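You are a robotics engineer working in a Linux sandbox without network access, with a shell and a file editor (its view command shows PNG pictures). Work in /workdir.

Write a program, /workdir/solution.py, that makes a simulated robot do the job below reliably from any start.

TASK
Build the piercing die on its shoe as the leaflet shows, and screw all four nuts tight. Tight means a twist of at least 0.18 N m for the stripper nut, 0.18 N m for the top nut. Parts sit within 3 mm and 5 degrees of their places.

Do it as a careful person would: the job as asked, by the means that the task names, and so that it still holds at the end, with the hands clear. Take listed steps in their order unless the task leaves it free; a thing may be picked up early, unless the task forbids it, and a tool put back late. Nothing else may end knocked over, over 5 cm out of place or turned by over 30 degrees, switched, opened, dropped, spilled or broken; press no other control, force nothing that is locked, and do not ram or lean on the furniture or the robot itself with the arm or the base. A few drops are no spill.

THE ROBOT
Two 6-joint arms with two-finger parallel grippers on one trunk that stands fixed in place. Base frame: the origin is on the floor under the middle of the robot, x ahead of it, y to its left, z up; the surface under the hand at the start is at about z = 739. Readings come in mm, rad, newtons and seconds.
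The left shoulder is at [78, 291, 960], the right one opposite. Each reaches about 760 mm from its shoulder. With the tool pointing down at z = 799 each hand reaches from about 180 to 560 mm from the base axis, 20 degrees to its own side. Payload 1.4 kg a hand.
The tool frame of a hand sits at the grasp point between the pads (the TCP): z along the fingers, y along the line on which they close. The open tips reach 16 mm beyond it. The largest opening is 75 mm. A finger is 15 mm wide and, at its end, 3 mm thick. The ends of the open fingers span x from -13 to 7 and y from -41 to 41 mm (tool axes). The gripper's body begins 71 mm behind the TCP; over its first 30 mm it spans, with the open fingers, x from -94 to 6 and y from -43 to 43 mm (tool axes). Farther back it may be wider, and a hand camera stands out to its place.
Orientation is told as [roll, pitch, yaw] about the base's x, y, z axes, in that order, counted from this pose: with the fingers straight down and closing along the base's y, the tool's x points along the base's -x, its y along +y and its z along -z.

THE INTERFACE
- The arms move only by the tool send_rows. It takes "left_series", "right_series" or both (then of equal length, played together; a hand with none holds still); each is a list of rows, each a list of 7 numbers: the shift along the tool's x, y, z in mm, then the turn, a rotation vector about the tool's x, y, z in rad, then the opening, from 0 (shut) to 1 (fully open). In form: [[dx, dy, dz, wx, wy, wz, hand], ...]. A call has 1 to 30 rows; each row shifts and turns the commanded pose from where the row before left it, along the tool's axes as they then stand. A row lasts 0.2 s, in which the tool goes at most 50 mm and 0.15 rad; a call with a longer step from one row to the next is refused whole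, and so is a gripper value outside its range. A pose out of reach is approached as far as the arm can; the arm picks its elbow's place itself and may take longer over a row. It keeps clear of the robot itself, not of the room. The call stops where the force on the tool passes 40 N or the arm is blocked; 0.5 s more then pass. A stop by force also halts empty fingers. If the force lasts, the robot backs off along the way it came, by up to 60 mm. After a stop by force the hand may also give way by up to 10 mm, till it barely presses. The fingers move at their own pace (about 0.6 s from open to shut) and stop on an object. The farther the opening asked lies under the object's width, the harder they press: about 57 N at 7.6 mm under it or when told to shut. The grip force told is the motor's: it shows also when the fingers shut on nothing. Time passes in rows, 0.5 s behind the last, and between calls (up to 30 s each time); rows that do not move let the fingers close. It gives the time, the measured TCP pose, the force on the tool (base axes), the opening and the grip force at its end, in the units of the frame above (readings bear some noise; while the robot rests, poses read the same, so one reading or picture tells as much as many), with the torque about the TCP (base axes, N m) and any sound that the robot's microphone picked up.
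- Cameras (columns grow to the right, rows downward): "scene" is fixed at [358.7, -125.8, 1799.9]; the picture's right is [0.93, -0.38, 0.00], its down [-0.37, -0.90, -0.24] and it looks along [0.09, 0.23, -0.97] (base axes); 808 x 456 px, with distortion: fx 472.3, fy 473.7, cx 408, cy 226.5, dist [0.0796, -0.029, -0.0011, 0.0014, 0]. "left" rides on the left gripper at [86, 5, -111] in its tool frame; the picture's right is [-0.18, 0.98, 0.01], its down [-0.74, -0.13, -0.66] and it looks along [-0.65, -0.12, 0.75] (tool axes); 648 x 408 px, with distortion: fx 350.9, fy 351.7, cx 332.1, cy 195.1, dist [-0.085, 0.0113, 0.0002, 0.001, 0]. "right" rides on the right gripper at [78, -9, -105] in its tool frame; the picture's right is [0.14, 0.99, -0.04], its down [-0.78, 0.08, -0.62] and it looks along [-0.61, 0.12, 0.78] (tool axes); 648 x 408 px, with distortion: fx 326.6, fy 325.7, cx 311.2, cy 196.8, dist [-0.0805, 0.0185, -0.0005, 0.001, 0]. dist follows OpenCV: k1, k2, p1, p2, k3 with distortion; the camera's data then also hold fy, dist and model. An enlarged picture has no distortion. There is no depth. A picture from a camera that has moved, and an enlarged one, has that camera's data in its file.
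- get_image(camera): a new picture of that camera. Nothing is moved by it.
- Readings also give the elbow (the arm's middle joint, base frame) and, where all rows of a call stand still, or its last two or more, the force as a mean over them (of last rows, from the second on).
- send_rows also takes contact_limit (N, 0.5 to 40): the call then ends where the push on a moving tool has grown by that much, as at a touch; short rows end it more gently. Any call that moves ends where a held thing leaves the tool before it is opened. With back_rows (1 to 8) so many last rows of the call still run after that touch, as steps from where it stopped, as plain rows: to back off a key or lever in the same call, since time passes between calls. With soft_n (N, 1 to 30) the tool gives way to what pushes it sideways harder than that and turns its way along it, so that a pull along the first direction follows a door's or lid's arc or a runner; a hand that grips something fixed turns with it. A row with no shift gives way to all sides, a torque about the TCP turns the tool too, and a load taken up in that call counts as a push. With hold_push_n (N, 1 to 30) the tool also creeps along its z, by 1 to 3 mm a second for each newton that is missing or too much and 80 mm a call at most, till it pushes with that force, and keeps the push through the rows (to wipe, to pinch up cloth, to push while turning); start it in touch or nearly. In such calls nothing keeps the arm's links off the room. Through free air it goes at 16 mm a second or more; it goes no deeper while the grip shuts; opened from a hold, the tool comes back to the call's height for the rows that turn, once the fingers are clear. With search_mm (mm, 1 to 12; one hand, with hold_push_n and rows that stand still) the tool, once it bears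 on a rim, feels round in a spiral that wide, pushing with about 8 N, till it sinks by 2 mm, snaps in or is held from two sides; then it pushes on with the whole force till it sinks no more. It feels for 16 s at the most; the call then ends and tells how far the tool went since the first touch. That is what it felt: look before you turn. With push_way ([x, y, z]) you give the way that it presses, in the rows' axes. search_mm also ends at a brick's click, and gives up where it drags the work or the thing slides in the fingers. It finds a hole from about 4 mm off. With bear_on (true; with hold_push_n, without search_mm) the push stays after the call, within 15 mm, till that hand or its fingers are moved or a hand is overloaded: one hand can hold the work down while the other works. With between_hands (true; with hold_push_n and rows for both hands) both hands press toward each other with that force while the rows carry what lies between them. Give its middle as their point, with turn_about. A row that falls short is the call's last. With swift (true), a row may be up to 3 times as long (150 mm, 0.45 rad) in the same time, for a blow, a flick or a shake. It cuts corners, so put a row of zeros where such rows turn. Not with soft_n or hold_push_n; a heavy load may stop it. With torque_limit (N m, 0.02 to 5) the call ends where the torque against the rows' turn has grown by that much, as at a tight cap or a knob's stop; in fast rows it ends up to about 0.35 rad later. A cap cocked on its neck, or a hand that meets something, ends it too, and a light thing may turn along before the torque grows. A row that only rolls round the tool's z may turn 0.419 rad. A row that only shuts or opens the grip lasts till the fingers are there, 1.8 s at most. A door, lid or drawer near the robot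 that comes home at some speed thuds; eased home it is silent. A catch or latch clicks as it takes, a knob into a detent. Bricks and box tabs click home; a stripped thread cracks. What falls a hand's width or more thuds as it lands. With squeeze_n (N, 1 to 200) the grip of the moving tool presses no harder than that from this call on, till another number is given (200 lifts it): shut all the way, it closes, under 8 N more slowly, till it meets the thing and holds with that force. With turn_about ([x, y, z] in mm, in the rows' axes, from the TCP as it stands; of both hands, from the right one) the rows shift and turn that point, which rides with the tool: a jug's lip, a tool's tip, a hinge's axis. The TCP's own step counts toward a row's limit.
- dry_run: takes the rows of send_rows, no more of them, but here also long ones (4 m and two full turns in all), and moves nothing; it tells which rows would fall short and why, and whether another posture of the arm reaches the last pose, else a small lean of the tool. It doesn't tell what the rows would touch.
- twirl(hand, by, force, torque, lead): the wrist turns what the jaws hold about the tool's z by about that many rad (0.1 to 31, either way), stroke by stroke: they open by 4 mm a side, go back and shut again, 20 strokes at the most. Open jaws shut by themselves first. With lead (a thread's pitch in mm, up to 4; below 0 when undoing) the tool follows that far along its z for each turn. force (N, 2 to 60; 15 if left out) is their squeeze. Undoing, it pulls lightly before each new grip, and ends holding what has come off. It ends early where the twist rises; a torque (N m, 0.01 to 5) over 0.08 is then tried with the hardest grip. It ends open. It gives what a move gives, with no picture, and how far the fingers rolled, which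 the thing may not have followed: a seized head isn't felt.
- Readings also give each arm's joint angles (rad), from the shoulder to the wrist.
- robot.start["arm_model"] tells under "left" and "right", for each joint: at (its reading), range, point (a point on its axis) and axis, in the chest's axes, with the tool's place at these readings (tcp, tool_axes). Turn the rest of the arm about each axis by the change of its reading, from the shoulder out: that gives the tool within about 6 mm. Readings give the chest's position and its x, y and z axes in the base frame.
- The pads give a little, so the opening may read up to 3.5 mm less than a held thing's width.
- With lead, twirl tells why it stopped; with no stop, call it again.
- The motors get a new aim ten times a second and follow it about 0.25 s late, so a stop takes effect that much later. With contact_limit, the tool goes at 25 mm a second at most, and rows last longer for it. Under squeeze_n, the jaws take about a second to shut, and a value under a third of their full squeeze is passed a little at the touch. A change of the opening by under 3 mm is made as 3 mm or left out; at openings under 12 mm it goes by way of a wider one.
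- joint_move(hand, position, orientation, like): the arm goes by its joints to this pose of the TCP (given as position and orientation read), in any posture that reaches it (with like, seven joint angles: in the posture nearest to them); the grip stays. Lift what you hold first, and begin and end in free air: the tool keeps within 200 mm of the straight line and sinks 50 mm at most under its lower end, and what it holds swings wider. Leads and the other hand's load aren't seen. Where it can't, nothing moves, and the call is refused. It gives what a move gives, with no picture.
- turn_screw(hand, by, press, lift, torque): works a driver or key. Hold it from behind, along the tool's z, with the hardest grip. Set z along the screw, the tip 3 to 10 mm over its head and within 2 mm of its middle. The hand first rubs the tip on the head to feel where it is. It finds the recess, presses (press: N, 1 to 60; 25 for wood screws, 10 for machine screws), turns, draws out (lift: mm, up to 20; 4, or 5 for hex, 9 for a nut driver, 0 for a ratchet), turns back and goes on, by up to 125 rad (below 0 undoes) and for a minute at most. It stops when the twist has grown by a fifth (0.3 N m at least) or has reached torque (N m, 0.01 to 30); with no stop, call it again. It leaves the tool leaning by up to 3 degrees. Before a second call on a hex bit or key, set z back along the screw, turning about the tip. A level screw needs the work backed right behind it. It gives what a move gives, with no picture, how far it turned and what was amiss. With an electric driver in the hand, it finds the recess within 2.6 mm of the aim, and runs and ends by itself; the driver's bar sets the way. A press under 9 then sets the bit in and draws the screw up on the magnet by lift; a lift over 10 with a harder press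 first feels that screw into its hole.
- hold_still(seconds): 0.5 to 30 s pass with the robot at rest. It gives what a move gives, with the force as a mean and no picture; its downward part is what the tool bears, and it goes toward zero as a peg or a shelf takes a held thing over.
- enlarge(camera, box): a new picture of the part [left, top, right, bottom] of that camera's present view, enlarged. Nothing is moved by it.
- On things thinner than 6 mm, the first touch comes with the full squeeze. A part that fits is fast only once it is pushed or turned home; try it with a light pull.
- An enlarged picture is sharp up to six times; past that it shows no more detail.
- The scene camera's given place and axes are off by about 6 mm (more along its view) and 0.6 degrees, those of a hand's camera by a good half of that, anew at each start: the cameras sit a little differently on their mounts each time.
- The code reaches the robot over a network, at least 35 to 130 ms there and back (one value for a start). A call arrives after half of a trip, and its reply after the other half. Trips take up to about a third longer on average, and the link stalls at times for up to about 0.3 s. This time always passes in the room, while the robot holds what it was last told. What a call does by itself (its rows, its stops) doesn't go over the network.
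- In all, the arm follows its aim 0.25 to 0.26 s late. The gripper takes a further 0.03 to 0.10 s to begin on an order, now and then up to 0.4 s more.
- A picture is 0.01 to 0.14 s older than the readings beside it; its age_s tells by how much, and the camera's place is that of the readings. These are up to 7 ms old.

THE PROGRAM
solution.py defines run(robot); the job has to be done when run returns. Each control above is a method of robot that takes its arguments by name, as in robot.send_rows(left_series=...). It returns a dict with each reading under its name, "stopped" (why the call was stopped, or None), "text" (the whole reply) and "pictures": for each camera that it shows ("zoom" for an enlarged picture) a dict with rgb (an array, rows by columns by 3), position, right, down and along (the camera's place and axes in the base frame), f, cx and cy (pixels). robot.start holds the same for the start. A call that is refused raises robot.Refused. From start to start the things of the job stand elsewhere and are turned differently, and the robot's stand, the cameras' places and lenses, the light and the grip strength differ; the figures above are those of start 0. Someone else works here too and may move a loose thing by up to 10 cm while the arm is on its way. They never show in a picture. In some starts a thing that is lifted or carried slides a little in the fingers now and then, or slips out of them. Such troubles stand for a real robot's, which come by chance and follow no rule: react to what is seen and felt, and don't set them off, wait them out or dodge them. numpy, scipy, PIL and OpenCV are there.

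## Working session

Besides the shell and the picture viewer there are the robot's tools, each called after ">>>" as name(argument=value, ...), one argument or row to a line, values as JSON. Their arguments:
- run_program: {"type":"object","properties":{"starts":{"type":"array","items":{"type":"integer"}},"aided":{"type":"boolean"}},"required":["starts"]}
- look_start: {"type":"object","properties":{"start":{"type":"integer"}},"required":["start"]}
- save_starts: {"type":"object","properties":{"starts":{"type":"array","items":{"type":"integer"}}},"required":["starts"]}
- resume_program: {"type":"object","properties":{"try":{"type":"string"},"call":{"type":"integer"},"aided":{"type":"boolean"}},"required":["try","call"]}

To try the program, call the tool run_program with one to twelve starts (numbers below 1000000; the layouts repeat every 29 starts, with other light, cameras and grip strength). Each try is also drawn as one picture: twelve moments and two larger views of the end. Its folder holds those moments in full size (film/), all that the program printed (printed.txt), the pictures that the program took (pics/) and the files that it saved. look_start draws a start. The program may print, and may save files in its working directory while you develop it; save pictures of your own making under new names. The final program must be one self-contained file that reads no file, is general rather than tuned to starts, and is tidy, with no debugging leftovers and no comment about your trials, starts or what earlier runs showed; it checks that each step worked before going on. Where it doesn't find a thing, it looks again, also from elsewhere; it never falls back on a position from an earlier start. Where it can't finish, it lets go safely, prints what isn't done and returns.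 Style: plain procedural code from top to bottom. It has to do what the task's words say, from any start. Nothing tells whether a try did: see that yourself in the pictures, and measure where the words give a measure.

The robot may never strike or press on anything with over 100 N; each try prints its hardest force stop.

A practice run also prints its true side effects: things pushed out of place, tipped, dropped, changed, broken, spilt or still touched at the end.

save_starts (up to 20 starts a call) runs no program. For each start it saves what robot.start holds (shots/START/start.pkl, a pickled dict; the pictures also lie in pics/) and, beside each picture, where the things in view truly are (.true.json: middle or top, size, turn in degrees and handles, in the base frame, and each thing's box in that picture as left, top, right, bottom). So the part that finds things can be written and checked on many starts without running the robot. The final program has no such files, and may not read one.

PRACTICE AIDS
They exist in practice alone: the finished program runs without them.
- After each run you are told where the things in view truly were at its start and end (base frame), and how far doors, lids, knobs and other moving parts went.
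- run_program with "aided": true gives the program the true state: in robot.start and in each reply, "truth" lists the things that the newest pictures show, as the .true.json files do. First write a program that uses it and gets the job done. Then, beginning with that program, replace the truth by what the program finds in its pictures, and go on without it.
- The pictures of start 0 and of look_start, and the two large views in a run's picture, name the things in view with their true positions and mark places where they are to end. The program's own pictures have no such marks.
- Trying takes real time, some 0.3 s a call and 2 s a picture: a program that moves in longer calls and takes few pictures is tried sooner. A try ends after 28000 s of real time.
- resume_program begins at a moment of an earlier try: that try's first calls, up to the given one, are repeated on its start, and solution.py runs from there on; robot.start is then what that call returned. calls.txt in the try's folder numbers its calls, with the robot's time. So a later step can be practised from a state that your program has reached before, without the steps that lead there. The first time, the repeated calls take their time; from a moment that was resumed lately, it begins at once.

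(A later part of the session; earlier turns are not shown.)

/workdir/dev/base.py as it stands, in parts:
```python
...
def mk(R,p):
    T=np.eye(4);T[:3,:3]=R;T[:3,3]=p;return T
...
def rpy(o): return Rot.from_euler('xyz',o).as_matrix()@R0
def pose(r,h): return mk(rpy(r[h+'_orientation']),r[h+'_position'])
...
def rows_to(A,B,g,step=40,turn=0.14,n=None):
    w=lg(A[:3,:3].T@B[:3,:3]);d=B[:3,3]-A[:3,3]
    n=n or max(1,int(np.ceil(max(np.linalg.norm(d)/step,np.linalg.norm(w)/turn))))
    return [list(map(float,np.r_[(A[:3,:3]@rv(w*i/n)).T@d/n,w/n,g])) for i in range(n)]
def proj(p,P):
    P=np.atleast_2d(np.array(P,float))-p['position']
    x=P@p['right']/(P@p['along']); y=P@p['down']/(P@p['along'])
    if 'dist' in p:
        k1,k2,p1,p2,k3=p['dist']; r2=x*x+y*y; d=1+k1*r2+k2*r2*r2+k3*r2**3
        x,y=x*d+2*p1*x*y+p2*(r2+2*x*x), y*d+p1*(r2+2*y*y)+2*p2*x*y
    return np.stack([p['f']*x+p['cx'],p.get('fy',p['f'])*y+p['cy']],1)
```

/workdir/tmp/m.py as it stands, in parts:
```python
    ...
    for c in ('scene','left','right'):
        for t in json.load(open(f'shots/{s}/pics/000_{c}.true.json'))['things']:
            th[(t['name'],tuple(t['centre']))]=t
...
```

```bash
cd /workdir; cat runs/005_start4/printed.txt | sed 's/  */ /g' | cut -c1-230 | head -100
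```

```text
 t0.80 rt0.51 cmd [307.6 129.3 953.4] err [ 0.1 -0.1 0. ] q-qc [ 0.66 1.71 -1.418 1.261 -0.213 0.662] fkerr [-0.181 -0.152 -0.123] F [-0.6, -0.4, -0.6] [] None
clock: 0.8
left_position: [307.7, 129.2, 953.4]
left_orientation: [-0.011, -0.002, -0.009]
left_contact_force: [-0.6, -0.4, -0.6]
left_mean force: [-0.21, 0.41, 0.16]
left_ft_torque: [-0.02, -0.01, -0.02]
left_opening: 75.0
left_finger_force: 0.1
left_joint angles: [0.527, 0.251, 0.0, 1.648, 1.237, 1.562, 0.518]
left_elbow: [133.8, 256.9, 1216.2]
right_position: [318.2, -100.8, 953.3]
right_orientation: [0.01, 0.0, 0.011]
right_contact_force: [0.4, -0.2, 0.4]
right_mean force: [-0.17, 0.22, 0.08]
right_ft_torque: [0.02, -0.01, 0.01]
right_opening: 75.0
right_finger_force: 0.1
right_joint angles: [0.579, 0.344, 0.0, 1.527, 1.265, 1.562, 0.571]
right_elbow: [150.9, -239.8, 1208.8]
left joints allow a turn about the tool's z of: [2.618, -1.571]
chest position: [0.1, -0.0, 960.0]
chest axes: [[1.0, 0.0, 0.0], [0.0, 1.0, 0.0], [0.0, 0.0, 1.0]] ['stopped', 'text', 'clock', 'left_position', 'left_orientation', 'left_contact_force', 'left_mean force', 'left_ft_torque', 'left_opening', 'left_finger_force', 'lef
 t1.60 rt0.52 cmd [307.6 129.3 953.4] err [ 0.1 -0.1 0. ] q-qc [ 0.66 1.71 -1.418 1.261 -0.213 0.662] fkerr [-0.181 -0.152 -0.123] F [-0.5, 0.2, 0.6] [] None
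 t2.30 rt0.50 cmd [307.6 129.3 953.4] err [ 0.1 -0.1 0. ] q-qc [ 0.66 1.71 -1.418 1.261 -0.213 0.662] fkerr [-0.181 -0.152 -0.123] F [0.1, 0.1, -0.5] [] None
 t3.50 rt0.88 cmd [400. 150. 900.] err [ 1.2 -3.7 1.1] q-qc [ 4.65 10.477 -19.155 10.054 -4.786 16.671] fkerr [-0.02 -0.212 -0.317] F [-3.1, 1.6, -0.1] [] None
 t4.30 rt0.53 cmd [400. 150. 900.] err [ 2.1 -3.3 0.9] q-qc [ 2.65 11.477 -22.155 10.054 -4.786 9.671] fkerr [0.107 0.094 0.153] F [-4.0, 2.3, -1.2] [] None
 t5.10 rt0.51 cmd [400. 150. 900.] err [ 2.1 -3.3 0.9] q-qc [ 2.65 11.477 -22.155 10.054 -4.786 9.671] fkerr [0.107 0.094 0.153] F [-4.3, 2.5, -0.2] [] None
ax0 t5.80 rt0.88 cmd [401. 150. 900.] err [ 1.7 -3.4 0.8] q-qc [ 3.53 9.677 -18.158 7.856 -4.786 10.552] fkerr [-0.083 0.033 -0.04 ] F [-3.6, 1.9, -0.5] [] None
ax0 t6.60 rt0.52 cmd [402. 150. 900.] err [ 1. -2.4 0.7] q-qc [ 1.407 5.864 -12.128 5.639 -4.786 8.428] fkerr [0.074 0.193 0.059] F [-2.9, 1.8, 0.0] [] None
ax0 t7.40 rt0.51 cmd [403. 150. 900.] err [ 0.3 -1.6 0.8] q-qc [ 0.279 2.038 -6.066 3.403 -4.786 7.301] fkerr [ 0.077 0.168 -0.041] F [-3.5, 0.9, -0.5] [] None
ax0 t8.20 rt0.48 cmd [404. 150. 900.] err [ 1. -1.5 0.3] q-qc [ 1.148 3.199 -6.97 1.146 -4.786 6.169] fkerr [-0.081 -0.442 0.141] F [-3.2, 1.8, -1.4] [] None
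ax0 t9.00 rt0.51 cmd [405. 150. 900.] err [ 0.1 -1.5 0.3] q-qc [ 0.012 -0.654 -0.84 -1.131 -4.786 7.034] fkerr [0.122 0.248 0.141] F [-3.9, 1.3, -0.1] [] None
ax0 t9.70 rt0.55 cmd [406. 150. 900.] err [ 0.2 -1.1 0.3] q-qc [-0.127 -0.52 0.324 -1.429 -4.786 6.895] fkerr [-0.2 -0.004 -0.161] F [-3.4, 2.0, -1.1] [] None
ax0 t10.50 rt0.50 cmd [407. 150. 900.] err [ 0.4 -0.6 0.5] q-qc [-1.27 -1.401 -0.478 0.253 -4.786 5.752] fkerr [-0.348 -0.011 0.189] F [-2.5, 1.4, -0.4] [] None
ax0 t11.30 rt0.93 cmd [408. 150. 900.] err [ 0.9 -1.4 0.3] q-qc [ 1.583 0.705 -3.244 -2.086 -4.786 6.605] fkerr [-0.156 -0.671 0.119] F [-3.4, 1.2, -0.3] [] None
ax0 t12.10 rt0.51 cmd [407. 150. 900.] err [-0.2 -1.4 -0.1] q-qc [ 1.73 2.599 -4.478 3.253 -4.786 5.752] fkerr [-0.061 -0.305 0.314] F [1.2, -0.9, 0.2] [] None
ax0 t12.90 rt0.46 cmd [406. 150. 900.] err [-0.4 -1.5 -0.8] q-qc [ 0.873 6.48 -6.676 5.571 -4.786 4.895] fkerr [0.103 0.194 0.184] F [2.9, -0.2, 0.3] [] None
ax0 t13.70 rt0.51 cmd [405. 150. 900.] err [-0.2 -1.3 -1.4] q-qc [ 0.012 10.346 -9.84 7.869 -4.786 4.034] fkerr [0.124 0.294 0.164] F [2.7, -0.9, 0.7] [] None
ax0 t14.40 rt0.48 cmd [404. 150. 900.] err [-1. -0.5 -2. ] q-qc [-0.852 10.199 -8.97 10.146 -4.786 3.169] fkerr [0.331 0.108 0.745] F [4.1, -1.6, -0.8] [] None
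ax0 t15.20 rt0.48 cmd [403. 150. 900.] err [ 0.5 0.4 -1.5] q-qc [ -2.721 14.038 -13.066 12.403 -4.786 2.301] fkerr [-0.54 -0.248 -0.165] F [4.0, -2.3, -0.2] [] None
ax0 t16.00 rt0.51 cmd [402. 150. 900.] err [ 0.2 0.1 -2.2] q-qc [ -2.593 14.864 -14.128 11.639 -4.786 1.428] fkerr [ 0.148 -0.112 0.439] F [4.0, -1.4, 0.2] [] None
ax0 t16.80 rt0.82 cmd [401. 150. 900.] err [-1.3 0.6 -1.3] q-qc [-1.47 7.677 -6.158 9.856 -4.786 0.552] fkerr [ 0.208 -0.467 0.368] F [3.1, -0.7, 0.6] [] None
ax0 t17.60 rt0.55 cmd [400. 150. 900.] err [-0.6 0.7 -1.8] q-qc [-2.35 10.477 -6.155 9.054 -4.786 -0.329] fkerr [-0.339 -0.239 -0.142] F [2.9, -1.2, 0.4] [] None
ax0 t18.30 rt0.55 cmd [399. 150. 900.] err [-1. 0.6 -2.3] q-qc [-1.235 10.264 -4.121 5.232 -4.786 -1.213] fkerr [ 0.226 -0.608 -0.142] F [2.7, -0.9, -0.1] [] None
ax0 t19.10 rt0.51 cmd [398. 150. 900.] err [-0.6 0.7 -1.8] q-qc [-2.123 9.039 -3.055 6.391 -4.786 -2.101] fkerr [-0.508 -0.187 -0.373] F [2.9, -0.9, 0.5] [] None
ax0 t19.90 rt0.48 cmd [397. 150. 900.] err [-0.9 0.8 -1.9] q-qc [-3.015 8.802 -3.959 6.532 -4.786 -2.994] fkerr [ 0.148 -0.036 0.008] F [3.4, -1.0, 0.4] [] None
ax0 t20.70 rt0.50 cmd [396. 150. 900.] err [-0.7 0.1 -2.3] q-qc [-0.912 11.553 -5.832 6.654 -4.786 -3.89 ] fkerr [-0.056 -0.126 -0.15 ] F [2.6, -0.4, 0.2] [] None
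ax0 t21.40 rt0.50 cmd [395. 150. 900.] err [-1. 0.4 -2.5] q-qc [-1.813 9.293 -4.675 6.757 -4.786 -4.791] fkerr [ 0.183 -0.008 0.61 ] F [3.5, -0.6, 0.1] [] None
ax0 t22.20 rt0.84 cmd [394. 150. 900.] err [-1.5 0.8 -2.4] q-qc [-2.717 10.021 -1.488 5.842 -4.786 -5.696] fkerr [ 0.134 0.202 -0.422] F [3.4, -1.2, 0.0] [] None
ax1 t23.00 rt0.52 cmd [394. 151. 900.] err [-1.3 0. -1.8] q-qc [-0.43 8.493 -3.78 6.662 -4.786 -3.408] fkerr [ 0.108 -0.067 0.01 ] F [3.6, -1.7, 0.2] [] None
ax1 t23.80 rt0.51 cmd [394. 152. 900.] err [-0.9 0.2 -2.3] q-qc [-1.138 9.955 -5.054 7.475 -4.786 -1.116] fkerr [-0.113 -0.164 0.306] F [3.1, -1.8, -0.2] [] None
ax1 t24.60 rt0.54 cmd [394. 153. 900.] err [-1. -0.2 -1.9] q-qc [-0.842 9.406 -5.311 6.28 -4.786 1.18 ] fkerr [ 0.312 -0.109 0.098] F [2.5, -1.5, -0.2] [] None
ax1 t25.40 rt0.52 cmd [394. 154. 900.] err [-1.5 -0.6 -2.1] q-qc [ 1.458 8.848 -2.55 7.078 -4.786 3.48 ] fkerr [-0.407 -0.236 -0.035] F [3.1, -1.3, -0.2] [] None
ax1 t26.10 rt0.49 cmd [394. 155. 900.] err [-1.1 -0.9 -2.4] q-qc [ 0.762 10.28 -4.773 5.868 -4.786 5.784] fkerr [ 0.079 -0.111 0.177] F [3.4, -1.9, -0.1] [] None
ax1 t26.90 rt0.50 cmd [394. 156. 900.] err [-0.7 -0.9 -2.4] q-qc [ 1.071 11.701 -6.978 6.651 -4.786 6.092] fkerr [-0.03 -0.357 0.177] F [1.2, -0.6, -0.4] [] None
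ax1 t27.70 rt0.80 cmd [394. 157. 900.] err [-0.5 -1.4 -1.9] q-qc [ 1.383 13.113 -9.165 7.427 -4.786 6.405] fkerr [ 0.059 -0.102 -0.323] F [2.1, -1.9, -0.6] [] None
ax1 t28.50 rt0.52 cmd [394. 158. 900.] err [-0.7 -0.7 -1.8] q-qc [ 0.699 11.515 -7.336 8.196 -3.786 5.721] fkerr [-0.15 -0.175 -0.227] F [3.1, -1.5, 0.5] [] None
ax1 t29.30 rt0.50 cmd [394. 157. 900.] err [-1.2 0.2 -1.9] q-qc [-1.617 8.113 -2.165 6.427 -3.786 3.405] fkerr [-0.116 0.1 -0.098] F [3.2, -1.0, -1.0] [] None
ax1 t30.10 rt0.48 cmd [394. 156. 900.] err [-1.9 0. -1.6] q-qc [-0.929 4.701 -0.978 6.651 -4.786 1.092] fkerr [0.255 0.087 0.549] F [1.5, -0.4, -1.1] [] None
ax1 t30.80 rt0.48 cmd [394. 155. 900.] err [-1.9 0.4 -1.4] q-qc [-1.238 3.28 1.227 4.868 -4.786 0.784] fkerr [ 0.191 -0.151 0.306] F [0.6, 0.4, -0.2] [] None
ax1 t31.60 rt0.45 cmd [394. 154. 900.] err [-2.1 0.9 -1.4] q-qc [-1.542 1.848 3.45 4.078 -4.786 -1.52 ] fkerr [ 0.1 -0.315 0.306] F [0.5, -0.1, 0.0] [] None
ax1 t32.40 rt0.46 cmd [394. 153. 900.] err [-1.3 0.9 -1.2] q-qc [-2.842 2.406 1.689 3.28 -4.786 -3.82 ] fkerr [ 0.109 -0.015 0.24 ] F [-2.0, 1.5, -1.0] [] None
ax1 t33.20 rt0.81 cmd [394. 152. 900.] err [0.3 0.4 0. ] q-qc [-1.138 2.955 -3.054 2.475 -4.786 -6.116] fkerr [-0.328 -0.528 -0.208] F [-2.6, 1.5, -0.1] [] None
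ax1 t34.00 rt0.49 cmd [394. 151. 900.] err [-0.2 0.5 0. ] q-qc [-1.43 1.493 -2.78 1.662 -4.786 -8.408] fkerr [ 0.405 -0.503 0.206] F [-3.9, 1.0, -1.1] [] None
ax1 t34.80 rt0.47 cmd [394. 150. 900.] err [-0.3 0.7 0.1] q-qc [ -2.717 0.021 -0.488 1.842 -4.786 -10.696] fkerr [0.132 0.05 0.147] F [-3.2, 1.5, -0.6] [] None
ax1 t35.50 rt0.47 cmd [394. 149. 900.] err [-0.5 0.9 0. ] q-qc [ -3.001 -1.461 1.821 1.015 -4.786 -11.979] fkerr [0.033 0.139 0.247] F [-3.0, 1.7, -0.2] [] None
ax1 t36.30 rt0.50 cmd [394. 148. 900.] err [-0.2 -0.1 -0.2] q-qc [ -0.28 0.047 -0.852 0.18 -4.786 -10.259] fkerr [ 0.13 -0.166 0.446] F [-2.4, 1.4, -0.1] [] None
ax1 t37.10 rt0.50 cmd [394. 147. 900.] err [ 0.5 -0.3 0.5] q-qc [ -0.555 0.545 -1.508 -0.662 -4.786 -10.534] fkerr [-0.197 0.004 -0.325] F [-3.6, 2.0, -0.9] [] None
ax1 t37.90 rt0.51 cmd [394. 146. 900.] err [0.8 0.4 0. ] q-qc [ -2.827 1.033 -3.146 -1.512 -4.786 -11.805] fkerr [ 0.444 -0.121 0.312] F [-3.3, 1.8, -0.3] [] None
ax1 t38.60 rt0.81 cmd [394. 145. 900.] err [ 0.9 1.2 -0.2] q-qc [ -5.093 0.511 -0.766 -2.37 -4.786 -14.072] fkerr [0.289 0.102 0.164] F [-2.9, 2.1, -1.2] [] None
ax1 t39.40 rt0.55 cmd [394. 144. 900.] err [ 0.3 0.6 -0.2] q-qc [ -2.356 -1.021 1.632 -3.236 -4.786 -12.334] fkerr [ 0.114 -0.148 0.165] F [-1.5, 0.8, -1.0] [] None
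ax2 t40.20 rt0.55 cmd [394. 144. 901.] err [ 0.3 0. -0.5] q-qc [ -0.356 -0.325 1.567 -4.866 -4.786 -11.334] fkerr [ 0.144 -0.402 0.17 ] F [-1.9, 1.8, -0.9] [] None
ax2 t41.00 rt0.58 cmd [394. 144. 902.] err [-0.1 -0.2 -1. ] q-qc [-0.356 0.357 4.521 -4.503 -4.786 -9.334] fkerr [-0.346 0.077 -0.167] F [-2.1, 1.7, -0.8] [] None
ax2 t41.80 rt0.56 cmd [394. 144. 903.] err [-0.1 -0.4 -0.4] q-qc [-0.356 1.025 0.496 -1.145 -4.786 -9.334] fkerr [-0.075 0.165 -0.026] F [-1.5, 1.0, -0.7] [] None
ax2 t42.60 rt0.53 cmd [394. 144. 904.] err [-0.2 0.1 -0.9] q-qc [-0.356 1.679 1.49 -1.794 -4.786 -9.334] fkerr [-0.121 -0.275 0.012] F [-0.9, 1.7, -0.1] [] None
ax2 t43.40 rt0.54 cmd [394. 144. 905.] err [ 0.2 -0.5 -0.4] q-qc [-0.356 2.319 -0.495 -0.449 -4.786 -9.334] fkerr [-0.337 0.25 -0.242] F [-2.2, 0.6, -0.5] [] None
ax2 t44.10 rt0.83 cmd [394. 144. 906.] err [ 0. -0.1 -1.2] q-qc [-0.356 1.945 0.54 -2.11 -4.786 -9.334] fkerr [-0.014 -0.201 0.404] F [-1.2, 0.5, -0.9] [] None
ax2 t44.90 rt0.54 cmd [394. 144. 907.] err [-0.2 0.3 -1.3] q-qc [-2.356 2.557 1.595 -1.777 -4.786 -9.334] fkerr [0.124 0.22 0.085] F [-0.9, 0.7, -1.6] [] None
ax2 t45.70 rt0.58 cmd [394. 144. 908.] err [-0.3 -0.3 -1.5] q-qc [-0.356 3.155 1.67 -2.451 -4.786 -9.334] fkerr [0.017 0.11 0.033] F [-1.6, 0.3, -0.5] [] None
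ax2 t46.50 rt0.55 cmd [394. 144. 907.] err [-0.3 -0.1 -0.4] q-qc [-0.356 2.557 -1.405 1.223 -4.786 -9.334] fkerr [ 0.017 -0.09 -0.067] F [0.9, -0.2, -0.3] [] None
ax2 t47.30 rt0.55 cmd [394. 144. 906.] err [-0.8 0.5 -0.2] q-qc [-2.356 1.945 -1.46 2.89 -4.786 -9.334] fkerr [0.502 0.111 0.027] F [1.5, -1.2, 1.2] [] None
ax2 t48.10 rt0.55 cmd [394. 144. 905.] err [-1.2 -0.3 0.1] q-qc [ 1.644 2.319 -2.495 6.551 -4.786 -7.334] fkerr [-0.288 -0.276 -0.035] F [-0.5, 0.4, 0.2] [] None
ax2 t48.80 rt0.52 cmd [394. 144. 904.] err [-1. -0.2 1.1] q-qc [-0.356 1.679 -5.51 10.206 -4.786 -7.334] fkerr [-0.175 0.289 -0.035] F [0.5, -0.2, 0.8] [] None
ax2 t49.60 rt0.81 cmd [394. 144. 903.] err [-2. 0. 0.8] q-qc [ 1.644 0.025 -1.504 8.855 -4.786 -7.334] fkerr [-0.135 -0.308 -0.047] F [2.0, -1.5, 0.6] [] None
ax2 t50.40 rt0.51 cmd [394. 144. 902.] err [-1.3 0.7 1.5] q-qc [-0.356 0.357 -4.479 10.497 -4.786 -9.334] fkerr [-0.131 -0.417 -0.179] F [-2.4, 1.0, -0.7] [] None
ax2 t51.20 rt0.48 cmd [394. 144. 901.] err [-1.1 0.6 2.3] q-qc [-0.356 -0.325 -7.433 13.134 -4.786 -9.334] fkerr [-0.109 -0.409 -0.021] F [1.5, -0.7, 0.6] [] None
ax2 t52.00 rt0.46 cmd [394. 144. 900.] err [-1. 0.7 2.7] q-qc [-0.356 -1.021 -8.368 12.764 -4.786 -9.334] fkerr [ 0.159 -0.66 -0.002] F [-0.2, 0.2, 1.5] [] None
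ax2 t52.80 rt0.49 cmd [394. 144. 899.] err [-1.2 1. 2.7] q-qc [-2.356 -1.731 -6.283 14.389 -4.786 -9.334] fkerr [-0.188 0.058 -0.12 ] F [0.9, -0.4, 1.6] [] None
ax2 t53.50 rt0.50 cmd [394. 144. 898.] err [-0.9 -0.1 2.5] q-qc [-0.356 -0.454 -9.178 13.008 -4.786 -7.334] fkerr [ 0.201 -0.007 0.176] F [0.1, -0.5, 1.0] [] None
ax2 t54.40 rt0.52 cmd [394. 144. 897.] err [-0.6 -0.2 3.4] q-qc [ -0.356 -1.192 -12.054 14.621 -4.786 -7.334] fkerr [ 0.345 -0.09 0.193] F [-0.2, 1.4, 1.0] [] None
ax2 t55.10 rt0.93 cmd [394. 144. 896.] err [-1.6 0.1 2.2] q-qc [-0.356 -1.942 -5.911 11.228 -4.786 -7.334] fkerr [ 0.536 -0.057 0.241] F [0.5, 0.7, 0.9] [] None
ax2 t55.90 rt0.48 cmd [394. 144. 895.] err [-0.9 0.5 1.9] q-qc [-0.356 0.293 -8.748 13.829 -4.786 -9.334] fkerr [-0.113 -0.389 0.457] F [-2.2, 1.8, -0.6] [] None
ax2 t56.70 rt0.49 cmd [394. 144. 894.] err [-1.1 0.2 1.4] q-qc [-0.356 1.516 -8.565 11.425 -4.786 -7.334] fkerr [ 0.506 -0.35 0.393] F [0.4, 0.1, 0.8] [] None
0.6687541007995605 taken ['stopped', 'text', 'taken', 'truth', 'pictures']
0.488863468170166 3.21 times; it has an f, cx and cy of its own ['stopped', 'text', '3.21 times; it has an f, cx and cy of its own', 'truth', 'pictures']
3.297292947769165 clock: 62.5
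left_position: [393.2, 144.1, 895.4]
left_orientation: [-0.001, 0.007, -0.007]
left_contact_force: [0.5, -0.5, 0.8]
```

```bash
cd /workdir && cat > solution.py <<'EOF'
exec(open('/workdir/dev/base.py').read())
def run(robot):
    t0=time.time()
    C={h:pose(robot.start,h) for h in('left','right')};log=[]
    def go(h,T,g=1,**k):
        rows=rows_to(C[h],T,g)+[[0]*6+[g]]*3
        for i in range(0,len(rows),30): r=robot.send_rows(**{h+'_series':rows[i:i+30]},**k)
        C[h]=T.copy();return r
    shoe=[t for t in robot.start['truth'] if t['name']=='die shoe'][0]
    c=np.array(shoe['centre']);z0=shoe['foot_top_z'][0]
    sc=robot.start['pictures']['scene']
    def zoom(P,w=134):
        u,v=proj(sc,P)[0];hh=w*456/808
        u=np.clip(u,w/2+1,807-w/2);v=np.clip(v,hh/2+1,455-hh/2)
        return robot.enlarge(camera='scene',box=[int(u-w/2),int(v-hh/2),int(u+w/2),int(v+hh/2)])['pictures']['zoom']
    park={'left':mk(rpy([0,0,0.4]),[280,420,980]),'right':mk(rpy([0,0,-0.4]),[280,-420,980])}
    for h in park: go(h,park[h])
    rng=np.random.default_rng(1)
    for h,sg in(('left',1),('right',-1)):
        az=np.arctan2(c[1]-300*sg,c[0]-60)
        for i in range(22):
            yaw=az+rng.uniform(-1.7,1.7) if i>1 else 0
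            tl=rng.uniform(-0.15,0.15,2) if i>8 else [0,0]
            d=rng.uniform(0,110) if i>1 else 0
            p=[c[0]+d*np.cos(yaw)+rng.uniform(-40,40)*(i>1),c[1]+d*np.sin(yaw)+rng.uniform(-40,40)*(i>1),z0+(rng.uniform(140,220) if i!=1 else 85)]
            r=go(h,mk(rpy([tl[0],tl[1],yaw]),p))
            log.append(dict(h=h,r=r,C=C[h],pic=robot.get_image(camera=h)['pictures'][h]))
            if i==1:
                for g in (0.66,0.33,0):
                    r=go(h,C[h],g)
                    log.append(dict(h=h,r=r,C=C[h],pic=robot.get_image(camera=h)['pictures'][h],sc=zoom(C[h][:3,3]+[-20,0,30],200),z=robot.enlarge(camera=h,box=[200,100,450,257])['pictures']['zoom']))
                go(h,mk(C[h][:3,:3],C[h][:3,3]+[0,0,80]))
        go(h,park[h])
    pickle.dump(dict(start=robot.start,log=log,zs=[zoom(t['centre'],160) for t in robot.start['truth']]),open('d.pkl','wb'))
    print(t0,time.time())
EOF
```

```text
(no output)
```

>>> run_program(
  starts=[4,9,12,13],
  aided=true,
)

```text
start 4: the program ran to its end; ended at 146 s after 134 calls; force stops 0; side effects: none; picture: runs/006_start4/film.png
truly, at the start (base frame, mm): die shoe middle [427.0, 42.0, 755.0], turned 96.0 degrees; stripper plate middle [328.0, -196.0, 750.0], turned 60.0 degrees; punch plate middle [523.0, 45.0, 748.0], turned 94.0 degrees; backing plate middle [384.0, 267.0, 741.0], turned -107.0 degrees; die button middle [444.0, -175.0, 739.0], turned 21.0 degrees; strip guide middle [314.0, 115.0, 737.0], turned 12.0 degrees; guide pillar middle [586.0, 318.0, 784.0], turned 145.0 degrees; die spring middle [526.0, 491.0, 756.0], turned 158.0 degrees; headed punch middle [545.0, -127.0, 768.0], turned -109.0 degrees; die button middle [406.0, -117.0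, 739.0], turned -174.0 degrees; strip guide middle [484.0, 347.0, 737.0], turned -67.0 degrees; guide pillar middle [585.0, 265.0, 784.0], turned 51.0 degrees; die spring middle [634.0, 78.0, 756.0], turned 178.0 degrees; headed punch middle [544.0, -176.0, 768.0], turned -78.0 degrees; stripper nut middle [517.0, 193.0, 738.0], turned 101.0 degrees; top nut middle [262.0, 275.0, 738.0], turned -151.0 degrees
truly, at the end (base frame, mm): die shoe middle [427.0, 42.0, 755.0], turned 96.0 degrees; stripper plate middle [328.0, -196.0, 750.0], turned 60.0 degrees; punch plate middle [523.0, 45.0, 748.0], turned 94.0 degrees; backing plate middle [384.0, 267.0, 741.0], turned -107.0 degrees; die button middle [444.0, -175.0, 739.0], turned 21.0 degrees; strip guide middle [314.0, 115.0, 737.0], turned 12.0 degrees; guide pillar middle [586.0, 318.0, 784.0], turned 145.0 degrees; die spring middle [526.0, 491.0, 756.0], turned 158.0 degrees; headed punch middle [545.0, -127.0, 768.0], turned -109.0 degrees; die button middle [406.0, -117.0, 739.0], turned -174.0 degrees; strip guide middle [484.0, 347.0, 737.0], turned -67.0 degrees; guide pillar middle [585.0, 265.0, 784.0], turned 51.0 degrees; die spring middle [634.0, 78.0, 756.0], turned 178.0 degrees; headed punch middle [544.0, -176.0, 768.0], turned -78.0 degrees; stripper nut middle [517.0, 193.0, 738.0], turned 101.0 degrees; top nut middle [262.0, 275.0, 738.0], turned -151.0 degrees
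1799071012.5918186 1799071155.337372

start 9: the program ran to its end; ended at 118 s after 134 calls; force stops 0; side effects: none; picture: runs/006_start9/film.png
truly, at the start (base frame, mm): die shoe middle [403.0, 14.0, 760.0], turned 3.0 degrees; stripper plate middle [344.0, -199.0, 755.0], turned -40.0 degrees; punch plate middle [583.0, 55.0, 753.0], turned 69.0 degrees; backing plate middle [456.0, 234.0, 745.0], turned -121.0 degrees; die button middle [715.0, 276.0, 743.0], turned -171.0 degrees; strip guide middle [275.0, 137.0, 740.0], turned 22.0 degrees; guide pillar middle [542.0, 270.0, 792.0], turned 157.0 degrees; die spring middle [447.0, 81.0, 761.0], turned 61.0 degrees; headed punch middle [518.0, -219.0, 775.0], turned 102.0 degrees; die button middle [418.0, -323.0, 743.0], turned 35.0 degrees; strip guide middle [386.0, 93.0, 740.0], turned 58.0 degrees; guide pillar middle [543.0, 211.0, 792.0], turned 167.0 degrees; die spring middle [597.0, -238.0, 761.0], turned 55.0 degrees; headed punch middle [531.0, -272.0, 775.0], turned 58.0 degrees; stripper nut middle [497.0, -127.0, 742.0], turned -170.0 degrees; top nut middle [279.0, 231.0, 742.0], turned 158.0 degrees
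truly, at the end (base frame, mm): die shoe middle [403.0, 14.0, 760.0], turned 3.0 degrees; stripper plate middle [344.0, -199.0, 755.0], turned -40.0 degrees; punch plate middle [583.0, 55.0, 753.0], turned 69.0 degrees; backing plate middle [456.0, 234.0, 745.0], turned -121.0 degrees; die button middle [715.0, 276.0, 743.0], turned -171.0 degrees; strip guide middle [275.0, 137.0, 740.0], turned 22.0 degrees; guide pillar middle [542.0, 270.0, 792.0], turned 157.0 degrees; die spring middle [447.0, 81.0, 761.0], turned 61.0 degrees; headed punch middle [518.0, -219.0, 775.0], turned 102.0 degrees; die button middle [418.0, -323.0, 743.0], turned 35.0 degrees; strip guide middle [386.0, 93.0, 740.0], turned 58.0 degrees; guide pillar middle [543.0, 211.0, 792.0], turned 167.0 degrees; die spring middle [597.0, -238.0, 761.0], turned 55.0 degrees; headed punch middle [531.0, -272.0, 775.0], turned 58.0 degrees; stripper nut middle [497.0, -127.0, 742.0], turned -170.0 degrees; top nut middle [279.0, 231.0, 742.0], turned 158.0 degrees
1799071014.3224628 1799071143.699959

start 12: the program ran to its end; ended at 112 s after 134 calls; force stops 0; side effects: none; picture: runs/006_start12/film.png
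truly, at the start (base frame, mm): die shoe middle [416.0, -55.0, 767.0], turned -80.0 degrees; stripper plate middle [594.0, -194.0, 760.0], turned -8.0 degrees; punch plate middle [662.0, -65.0, 759.0], turned -82.0 degrees; backing plate middle [580.0, -3.0, 751.0], turned 103.0 degrees; die button middle [401.0, 242.0, 749.0], turned 157.0 degrees; strip guide middle [399.0, 83.0, 747.0], turned 64.0 degrees; guide pillar middle [649.0, 188.0, 799.0], turned 138.0 degrees; die spring middle [420.0, 327.0, 768.0], turned 176.0 degrees; headed punch middle [639.0, -280.0, 781.0], turned -15.0 degrees; die button middle [476.0, 232.0, 749.0], turned -115.0 degrees; strip guide middle [441.0, -185.0, 747.0], turned 70.0 degrees; guide pillar middle [666.0, 133.0, 799.0], turned 145.0 degrees; die spring middle [554.0, -316.0, 768.0], turned -132.0 degrees; headed punch middle [650.0, -333.0, 781.0], turned -115.0 degrees; stripper nut middle [457.0, -231.0, 748.0], turned 144.0 degrees; top nut middle [645.0, 61.0, 748.0], turned 138.0 degrees
truly, at the end (base frame, mm): die shoe middle [416.0, -55.0, 767.0], turned -80.0 degrees; stripper plate middle [594.0, -194.0, 760.0], turned -8.0 degrees; punch plate middle [662.0, -65.0, 759.0], turned -82.0 degrees; backing plate middle [580.0, -3.0, 751.0], turned 103.0 degrees; die button middle [401.0, 242.0, 749.0], turned 157.0 degrees; strip guide middle [399.0, 83.0, 747.0], turned 64.0 degrees; guide pillar middle [649.0, 188.0, 799.0], turned 138.0 degrees; die spring middle [420.0, 327.0, 768.0], turned 176.0 degrees; headed punch middle [639.0, -280.0, 781.0], turned -15.0 degrees; die button middle [476.0, 232.0, 749.0], turned -115.0 degrees; strip guide middle [441.0, -185.0, 747.0], turned 70.0 degrees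; guide pillar middle [666.0, 133.0, 799.0], turned 145.0 degrees; die spring middle [554.0, -316.0, 768.0], turned -132.0 degrees; headed punch middle [650.0, -333.0, 781.0], turned -115.0 degrees; stripper nut middle [457.0, -231.0, 748.0], turned 144.0 degrees; top nut middle [645.0, 61.0, 748.0], turned 138.0 degrees
1799071012.3548872 1799071134.9760342

start 13: the program ran to its end; ended at 115 s after 134 calls; force stops 0; side effects: none; picture: runs/006_start13/film.png
truly, at the start (base frame, mm): die shoe middle [451.0, -37.0, 765.0], turned -64.0 degrees; stripper plate middle [456.0, 174.0, 760.0], turned 84.0 degrees; punch plate middle [560.0, 9.0, 758.0], turned 109.0 degrees; backing plate middle [285.0, 60.0, 750.0], turned 152.0 degrees; die button middle [418.0, -196.0, 748.0], turned -101.0 degrees; strip guide middle [423.0, 283.0, 745.0], turned 47.0 degrees; guide pillar middle [568.0, 218.0, 797.0], turned -24.0 degrees; die spring middle [337.0, 134.0, 766.0], turned -82.0 degrees; headed punch middle [556.0, -238.0, 780.0], turned 74.0 degrees; die button middle [311.0, 256.0, 748.0], turned 36.0 degrees; strip guide middle [373.0, -323.0, 745.0], turned 102.0 degrees; guide pillar middle [575.0, 160.0, 797.0], turned -179.0 degrees; die spring middle [266.0, -388.0, 766.0], turned 165.0 degrees; headed punch middle [549.0, -292.0, 780.0], turned 124.0 degrees; stripper nut middle [349.0, 87.0, 747.0], turned -140.0 degrees; top nut middle [352.0, 211.0, 747.0], turned -133.0 degrees
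truly, at the end (base frame, mm): die shoe middle [451.0, -37.0, 765.0], turned -64.0 degrees; stripper plate middle [456.0, 174.0, 760.0], turned 84.0 degrees; punch plate middle [560.0, 9.0, 758.0], turned 109.0 degrees; backing plate middle [285.0, 60.0, 750.0], turned 152.0 degrees; die button middle [418.0, -196.0, 748.0], turned -101.0 degrees; strip guide middle [423.0, 283.0, 745.0], turned 47.0 degrees; guide pillar middle [568.0, 218.0, 797.0], turned -24.0 degrees; die spring middle [337.0, 134.0, 766.0], turned -82.0 degrees; headed punch middle [556.0, -238.0, 780.0], turned 74.0 degrees; die button middle [311.0, 256.0, 748.0], turned 36.0 degrees; strip guide middle [373.0, -323.0, 745.0], turned 102.0 degrees; guide pillar middle [575.0, 160.0, 797.0], turned -179.0 degrees; die spring middle [266.0, -388.0, 766.0], turned 165.0 degrees; headed punch middle [549.0, -292.0, 780.0], turned 124.0 degrees; stripper nut middle [349.0, 87.0, 747.0], turned -140.0 degrees; top nut middle [352.0, 211.0, 747.0], turned -133.0 degrees
1799071010.0527143 1799071141.2524111
```

```bash
cd /workdir; cat > tmp/a.py <<'EOF'
exec(open('/workdir/dev/base.py').read())
d=pickle.load(open('runs/006_start4/d.pkl','rb'))
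L=[l for l in d['log'] if 'sc' in l and l['h']=='left']
Image.fromarray(np.vstack([np.hstack([l['pic']['rgb'],l['z']['rgb'][:408] if l['z']['rgb'].shape[0]>=408 else cv2.resize(l['z']['rgb'],(648,408)),l['sc']['rgb'][20:428,150:650]]) for l in L])).save('tmp/a.png')
EOF
python3 tmp/a.py; df -h /workdir
```

```text
Filesystem      Size  Used Avail Use% Mounted on
/dev/vda        252G  1.9G   80G   3% /
```

View /workdir/tmp/a.png

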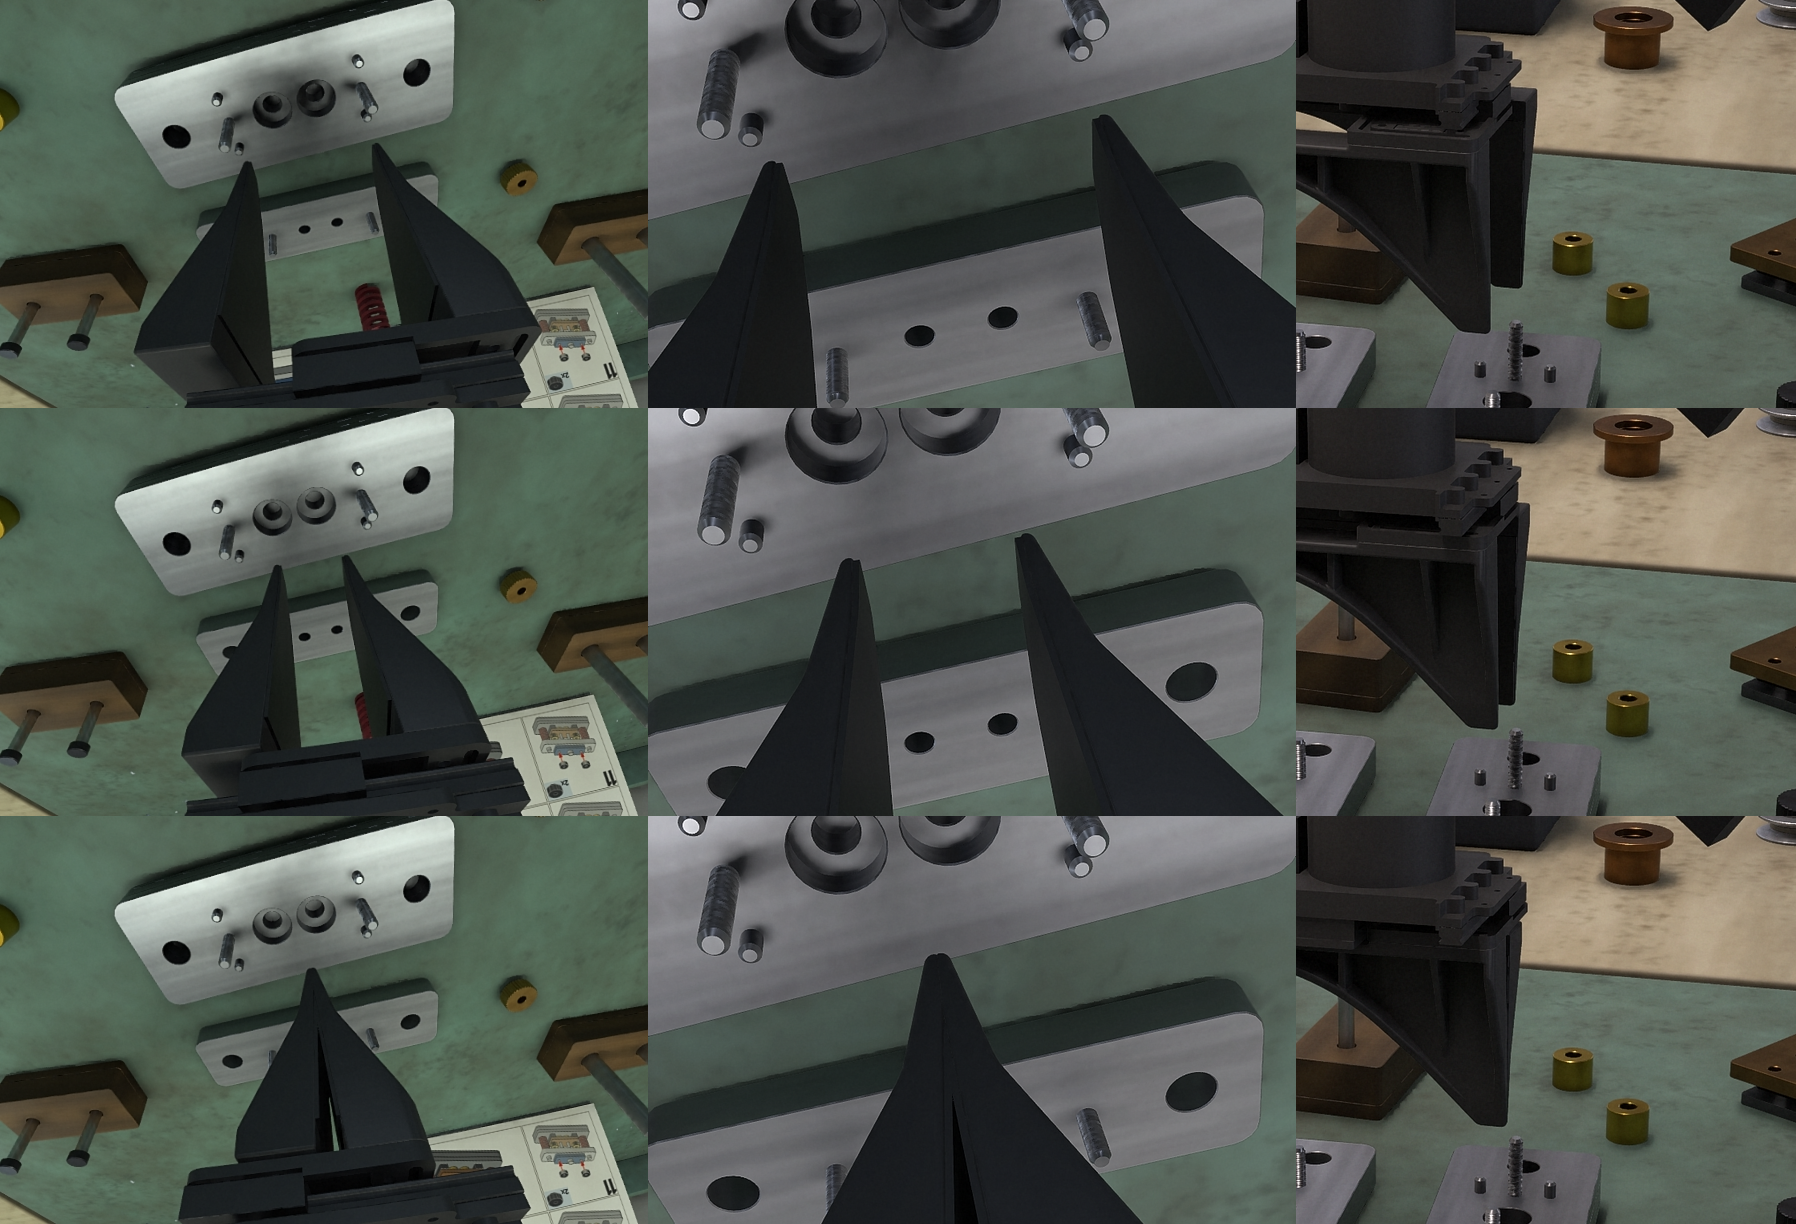

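```bash
cd /workdir; cat > tmp/a.py <<'EOF'
exec(open('/workdir/dev/base.py').read())
import json
# size ratios
rows={}
for s in range(20):
    th={}
    for c in ('scene','left','right'):
        for t in json.load(open(f'shots/{s}/pics/000_{c}.true.json'))['things']: th[(t['name'],tuple(t['centre']))]=t
    sh=[t for t in th.values() if t['name']=='die shoe'][0];k=sh['size'][0]/172;z0=sh['foot_top_z'][0]
    for t in th.values(): rows.setdefault(t['name'],[]).append(np.r_[np.array(t['size'])/k,(np.array(t['foot_top_z'])-z0)/k])
    for n in('guide pillar','headed punch'):
        a,b=[np.array(t['centre']) for t in th.values() if t['name']==n];rows.setdefault(n+' d',[]).append([np.linalg.norm(a-b)/k])
    print(s,'%.3f'%k,[t['foot_top_z'][0]-z0 for t in th.values() if t['name']=='stripper plate'],' '.join('%s:%d'%(t['name'].replace('die ','')[:9],d) for t in th.values() for d in [min(np.hypot(t['centre'][0]-60,t['centre'][1]-y) for y in(300,-300))] if d>520 or t['name']=='die shoe'))
for n,v in rows.items(): print(n,np.mean(v,0),np.std(v,0))
d=pickle.load(open('runs/006_start12/d.pkl','rb'))
k=185/172
def rect(p,c,yaw,z,w,h,res=6):
    X,Y=np.meshgrid((np.arange(w*res)-w*res/2)/res*k,-(np.arange(h*res)-h*res/2)/res*k)
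    a=np.radians(yaw);P=np.stack([c[0]+X*np.cos(a)-Y*np.sin(a),c[1]+X*np.sin(a)+Y*np.cos(a),X*0+z],-1)
    uv=proj(p,P.reshape(-1,3)).reshape(X.shape+(2,)).astype(np.float32)
    return cv2.remap(p['rgb'],uv,None,cv2.INTER_CUBIC)
T=d['start']['truth'];z0=741
tiles=[rect(d['zs'][i],T[i]['centre'],T[i]['yaw'],z0+z*k,200,90,4) for i,z in((0,20),(1,22),(2,14),(3,10),(5,11),(6,30),(8,30),(15,14))]
Image.fromarray(np.vstack([np.hstack(tiles[i:i+2]) for i in(0,2,4,6)])).save('tmp/a.png')
EOF
python3 tmp/a.py
```

```text
0 1.000 [17.0] shoe:517 punch pla:590 guide pil:599 headed pu:620 button:599 guide pil:605 headed pu:633
1 1.017 [15.0] shoe:498 punch pla:626 strip gui:628 spring:626
2 1.064 [16.0] shoe:495 punch pla:620 guide pil:598 spring:529 guide pil:618
3 1.041 [16.0] shoe:503 punch pla:608 button:623 guide pil:571 spring:632 headed pu:561 guide pil:579 headed pu:562
4 0.983 [15.0] shoe:448 punch pla:528 guide pil:526 guide pil:526 spring:615
5 0.948 [17.0] shoe:470 punch pla:588 guide pil:559 spring:527 headed pu:597 guide pil:534 headed pu:590
6 0.948 [15.0] shoe:480 punch pla:552 spring:542 headed pu:535 headed pu:526
7 0.953 [15.0] shoe:420 guide pil:520
8 0.965 [15.0] shoe:483 punch pla:567 guide pil:536 guide pil:556 spring:602
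9 1.076 [17.0] shoe:446 punch pla:577 button:655 spring:540
10 1.017 [17.0] shoe:470 punch pla:570 guide pil:579 spring:652 guide pil:582
11 1.012 [16.0] shoe:407 spring:571
12 1.076 [15.0] shoe:432 stripper :544 punch pla:646 backing p:598 guide pil:599 headed pu:579 guide pil:628 headed pu:590 top nut:631
13 1.076 [16.0] shoe:471 punch pla:578 guide pil:533
14 0.965 [16.0] shoe:511 punch pla:614 guide pil:590 headed pu:564 guide pil:619 headed pu:546
15 0.930 [15.0] shoe:460 punch pla:594 headed pu:617 headed pu:596 stripper :542
16 1.000 [17.0] shoe:479 punch pla:603
17 1.012 [17.0] shoe:584 punch pla:630 backing p:531 guide pil:621 headed pu:559 guide pil:620 headed pu:552
18 1.035 [16.0] shoe:486 punch pla:576 guide pil:522 guide pil:528
19 0.942 [15.0] shoe:254
die shoe [172.     66.008  48.366   0.     48.305] [0.    0.261 0.266 0.    0.493]
stripper plate [88.042 43.975  8.127 15.875 24.005] [0.318 0.33  0.293 0.91  1.04 ]
punch plate [172.     50.002  33.997   0.     33.949] [0.    0.287 0.317 0.    0.431]
backing plate [95.964 37.989 19.946  0.048 20.041] [0.356 0.291 0.289 0.211 0.314]
die button [19.795 19.795 15.902  0.    15.998] [0.27  0.27  0.233 0.    0.332]
strip guide [15.902 43.975 10.913  0.046 10.965] [0.233 0.33  0.288 0.203 0.414]
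guide pillar [13.808 13.808 92.084  7.921 99.954] [0.215 0.215 0.229 0.46  0.448]
die spring [24.578 24.578 50.002  0.095 49.903] [0.316 0.316 0.287 0.284 0.341]
headed punch [12.808 12.808 59.08   7.921 66.903] [0.23  0.23  0.263 0.46  0.396]
stripper nut [23.825 23.825 13.956  0.046 13.951] [0.308 0.308 0.273 0.203 0.381]
top nut [25.771 25.771 13.956  0.046 13.951] [0.276 0.276 0.273 0.203 0.381]
guide pillar d [53.96] [0.431]
headed punch d [50.157] [0.449]
```

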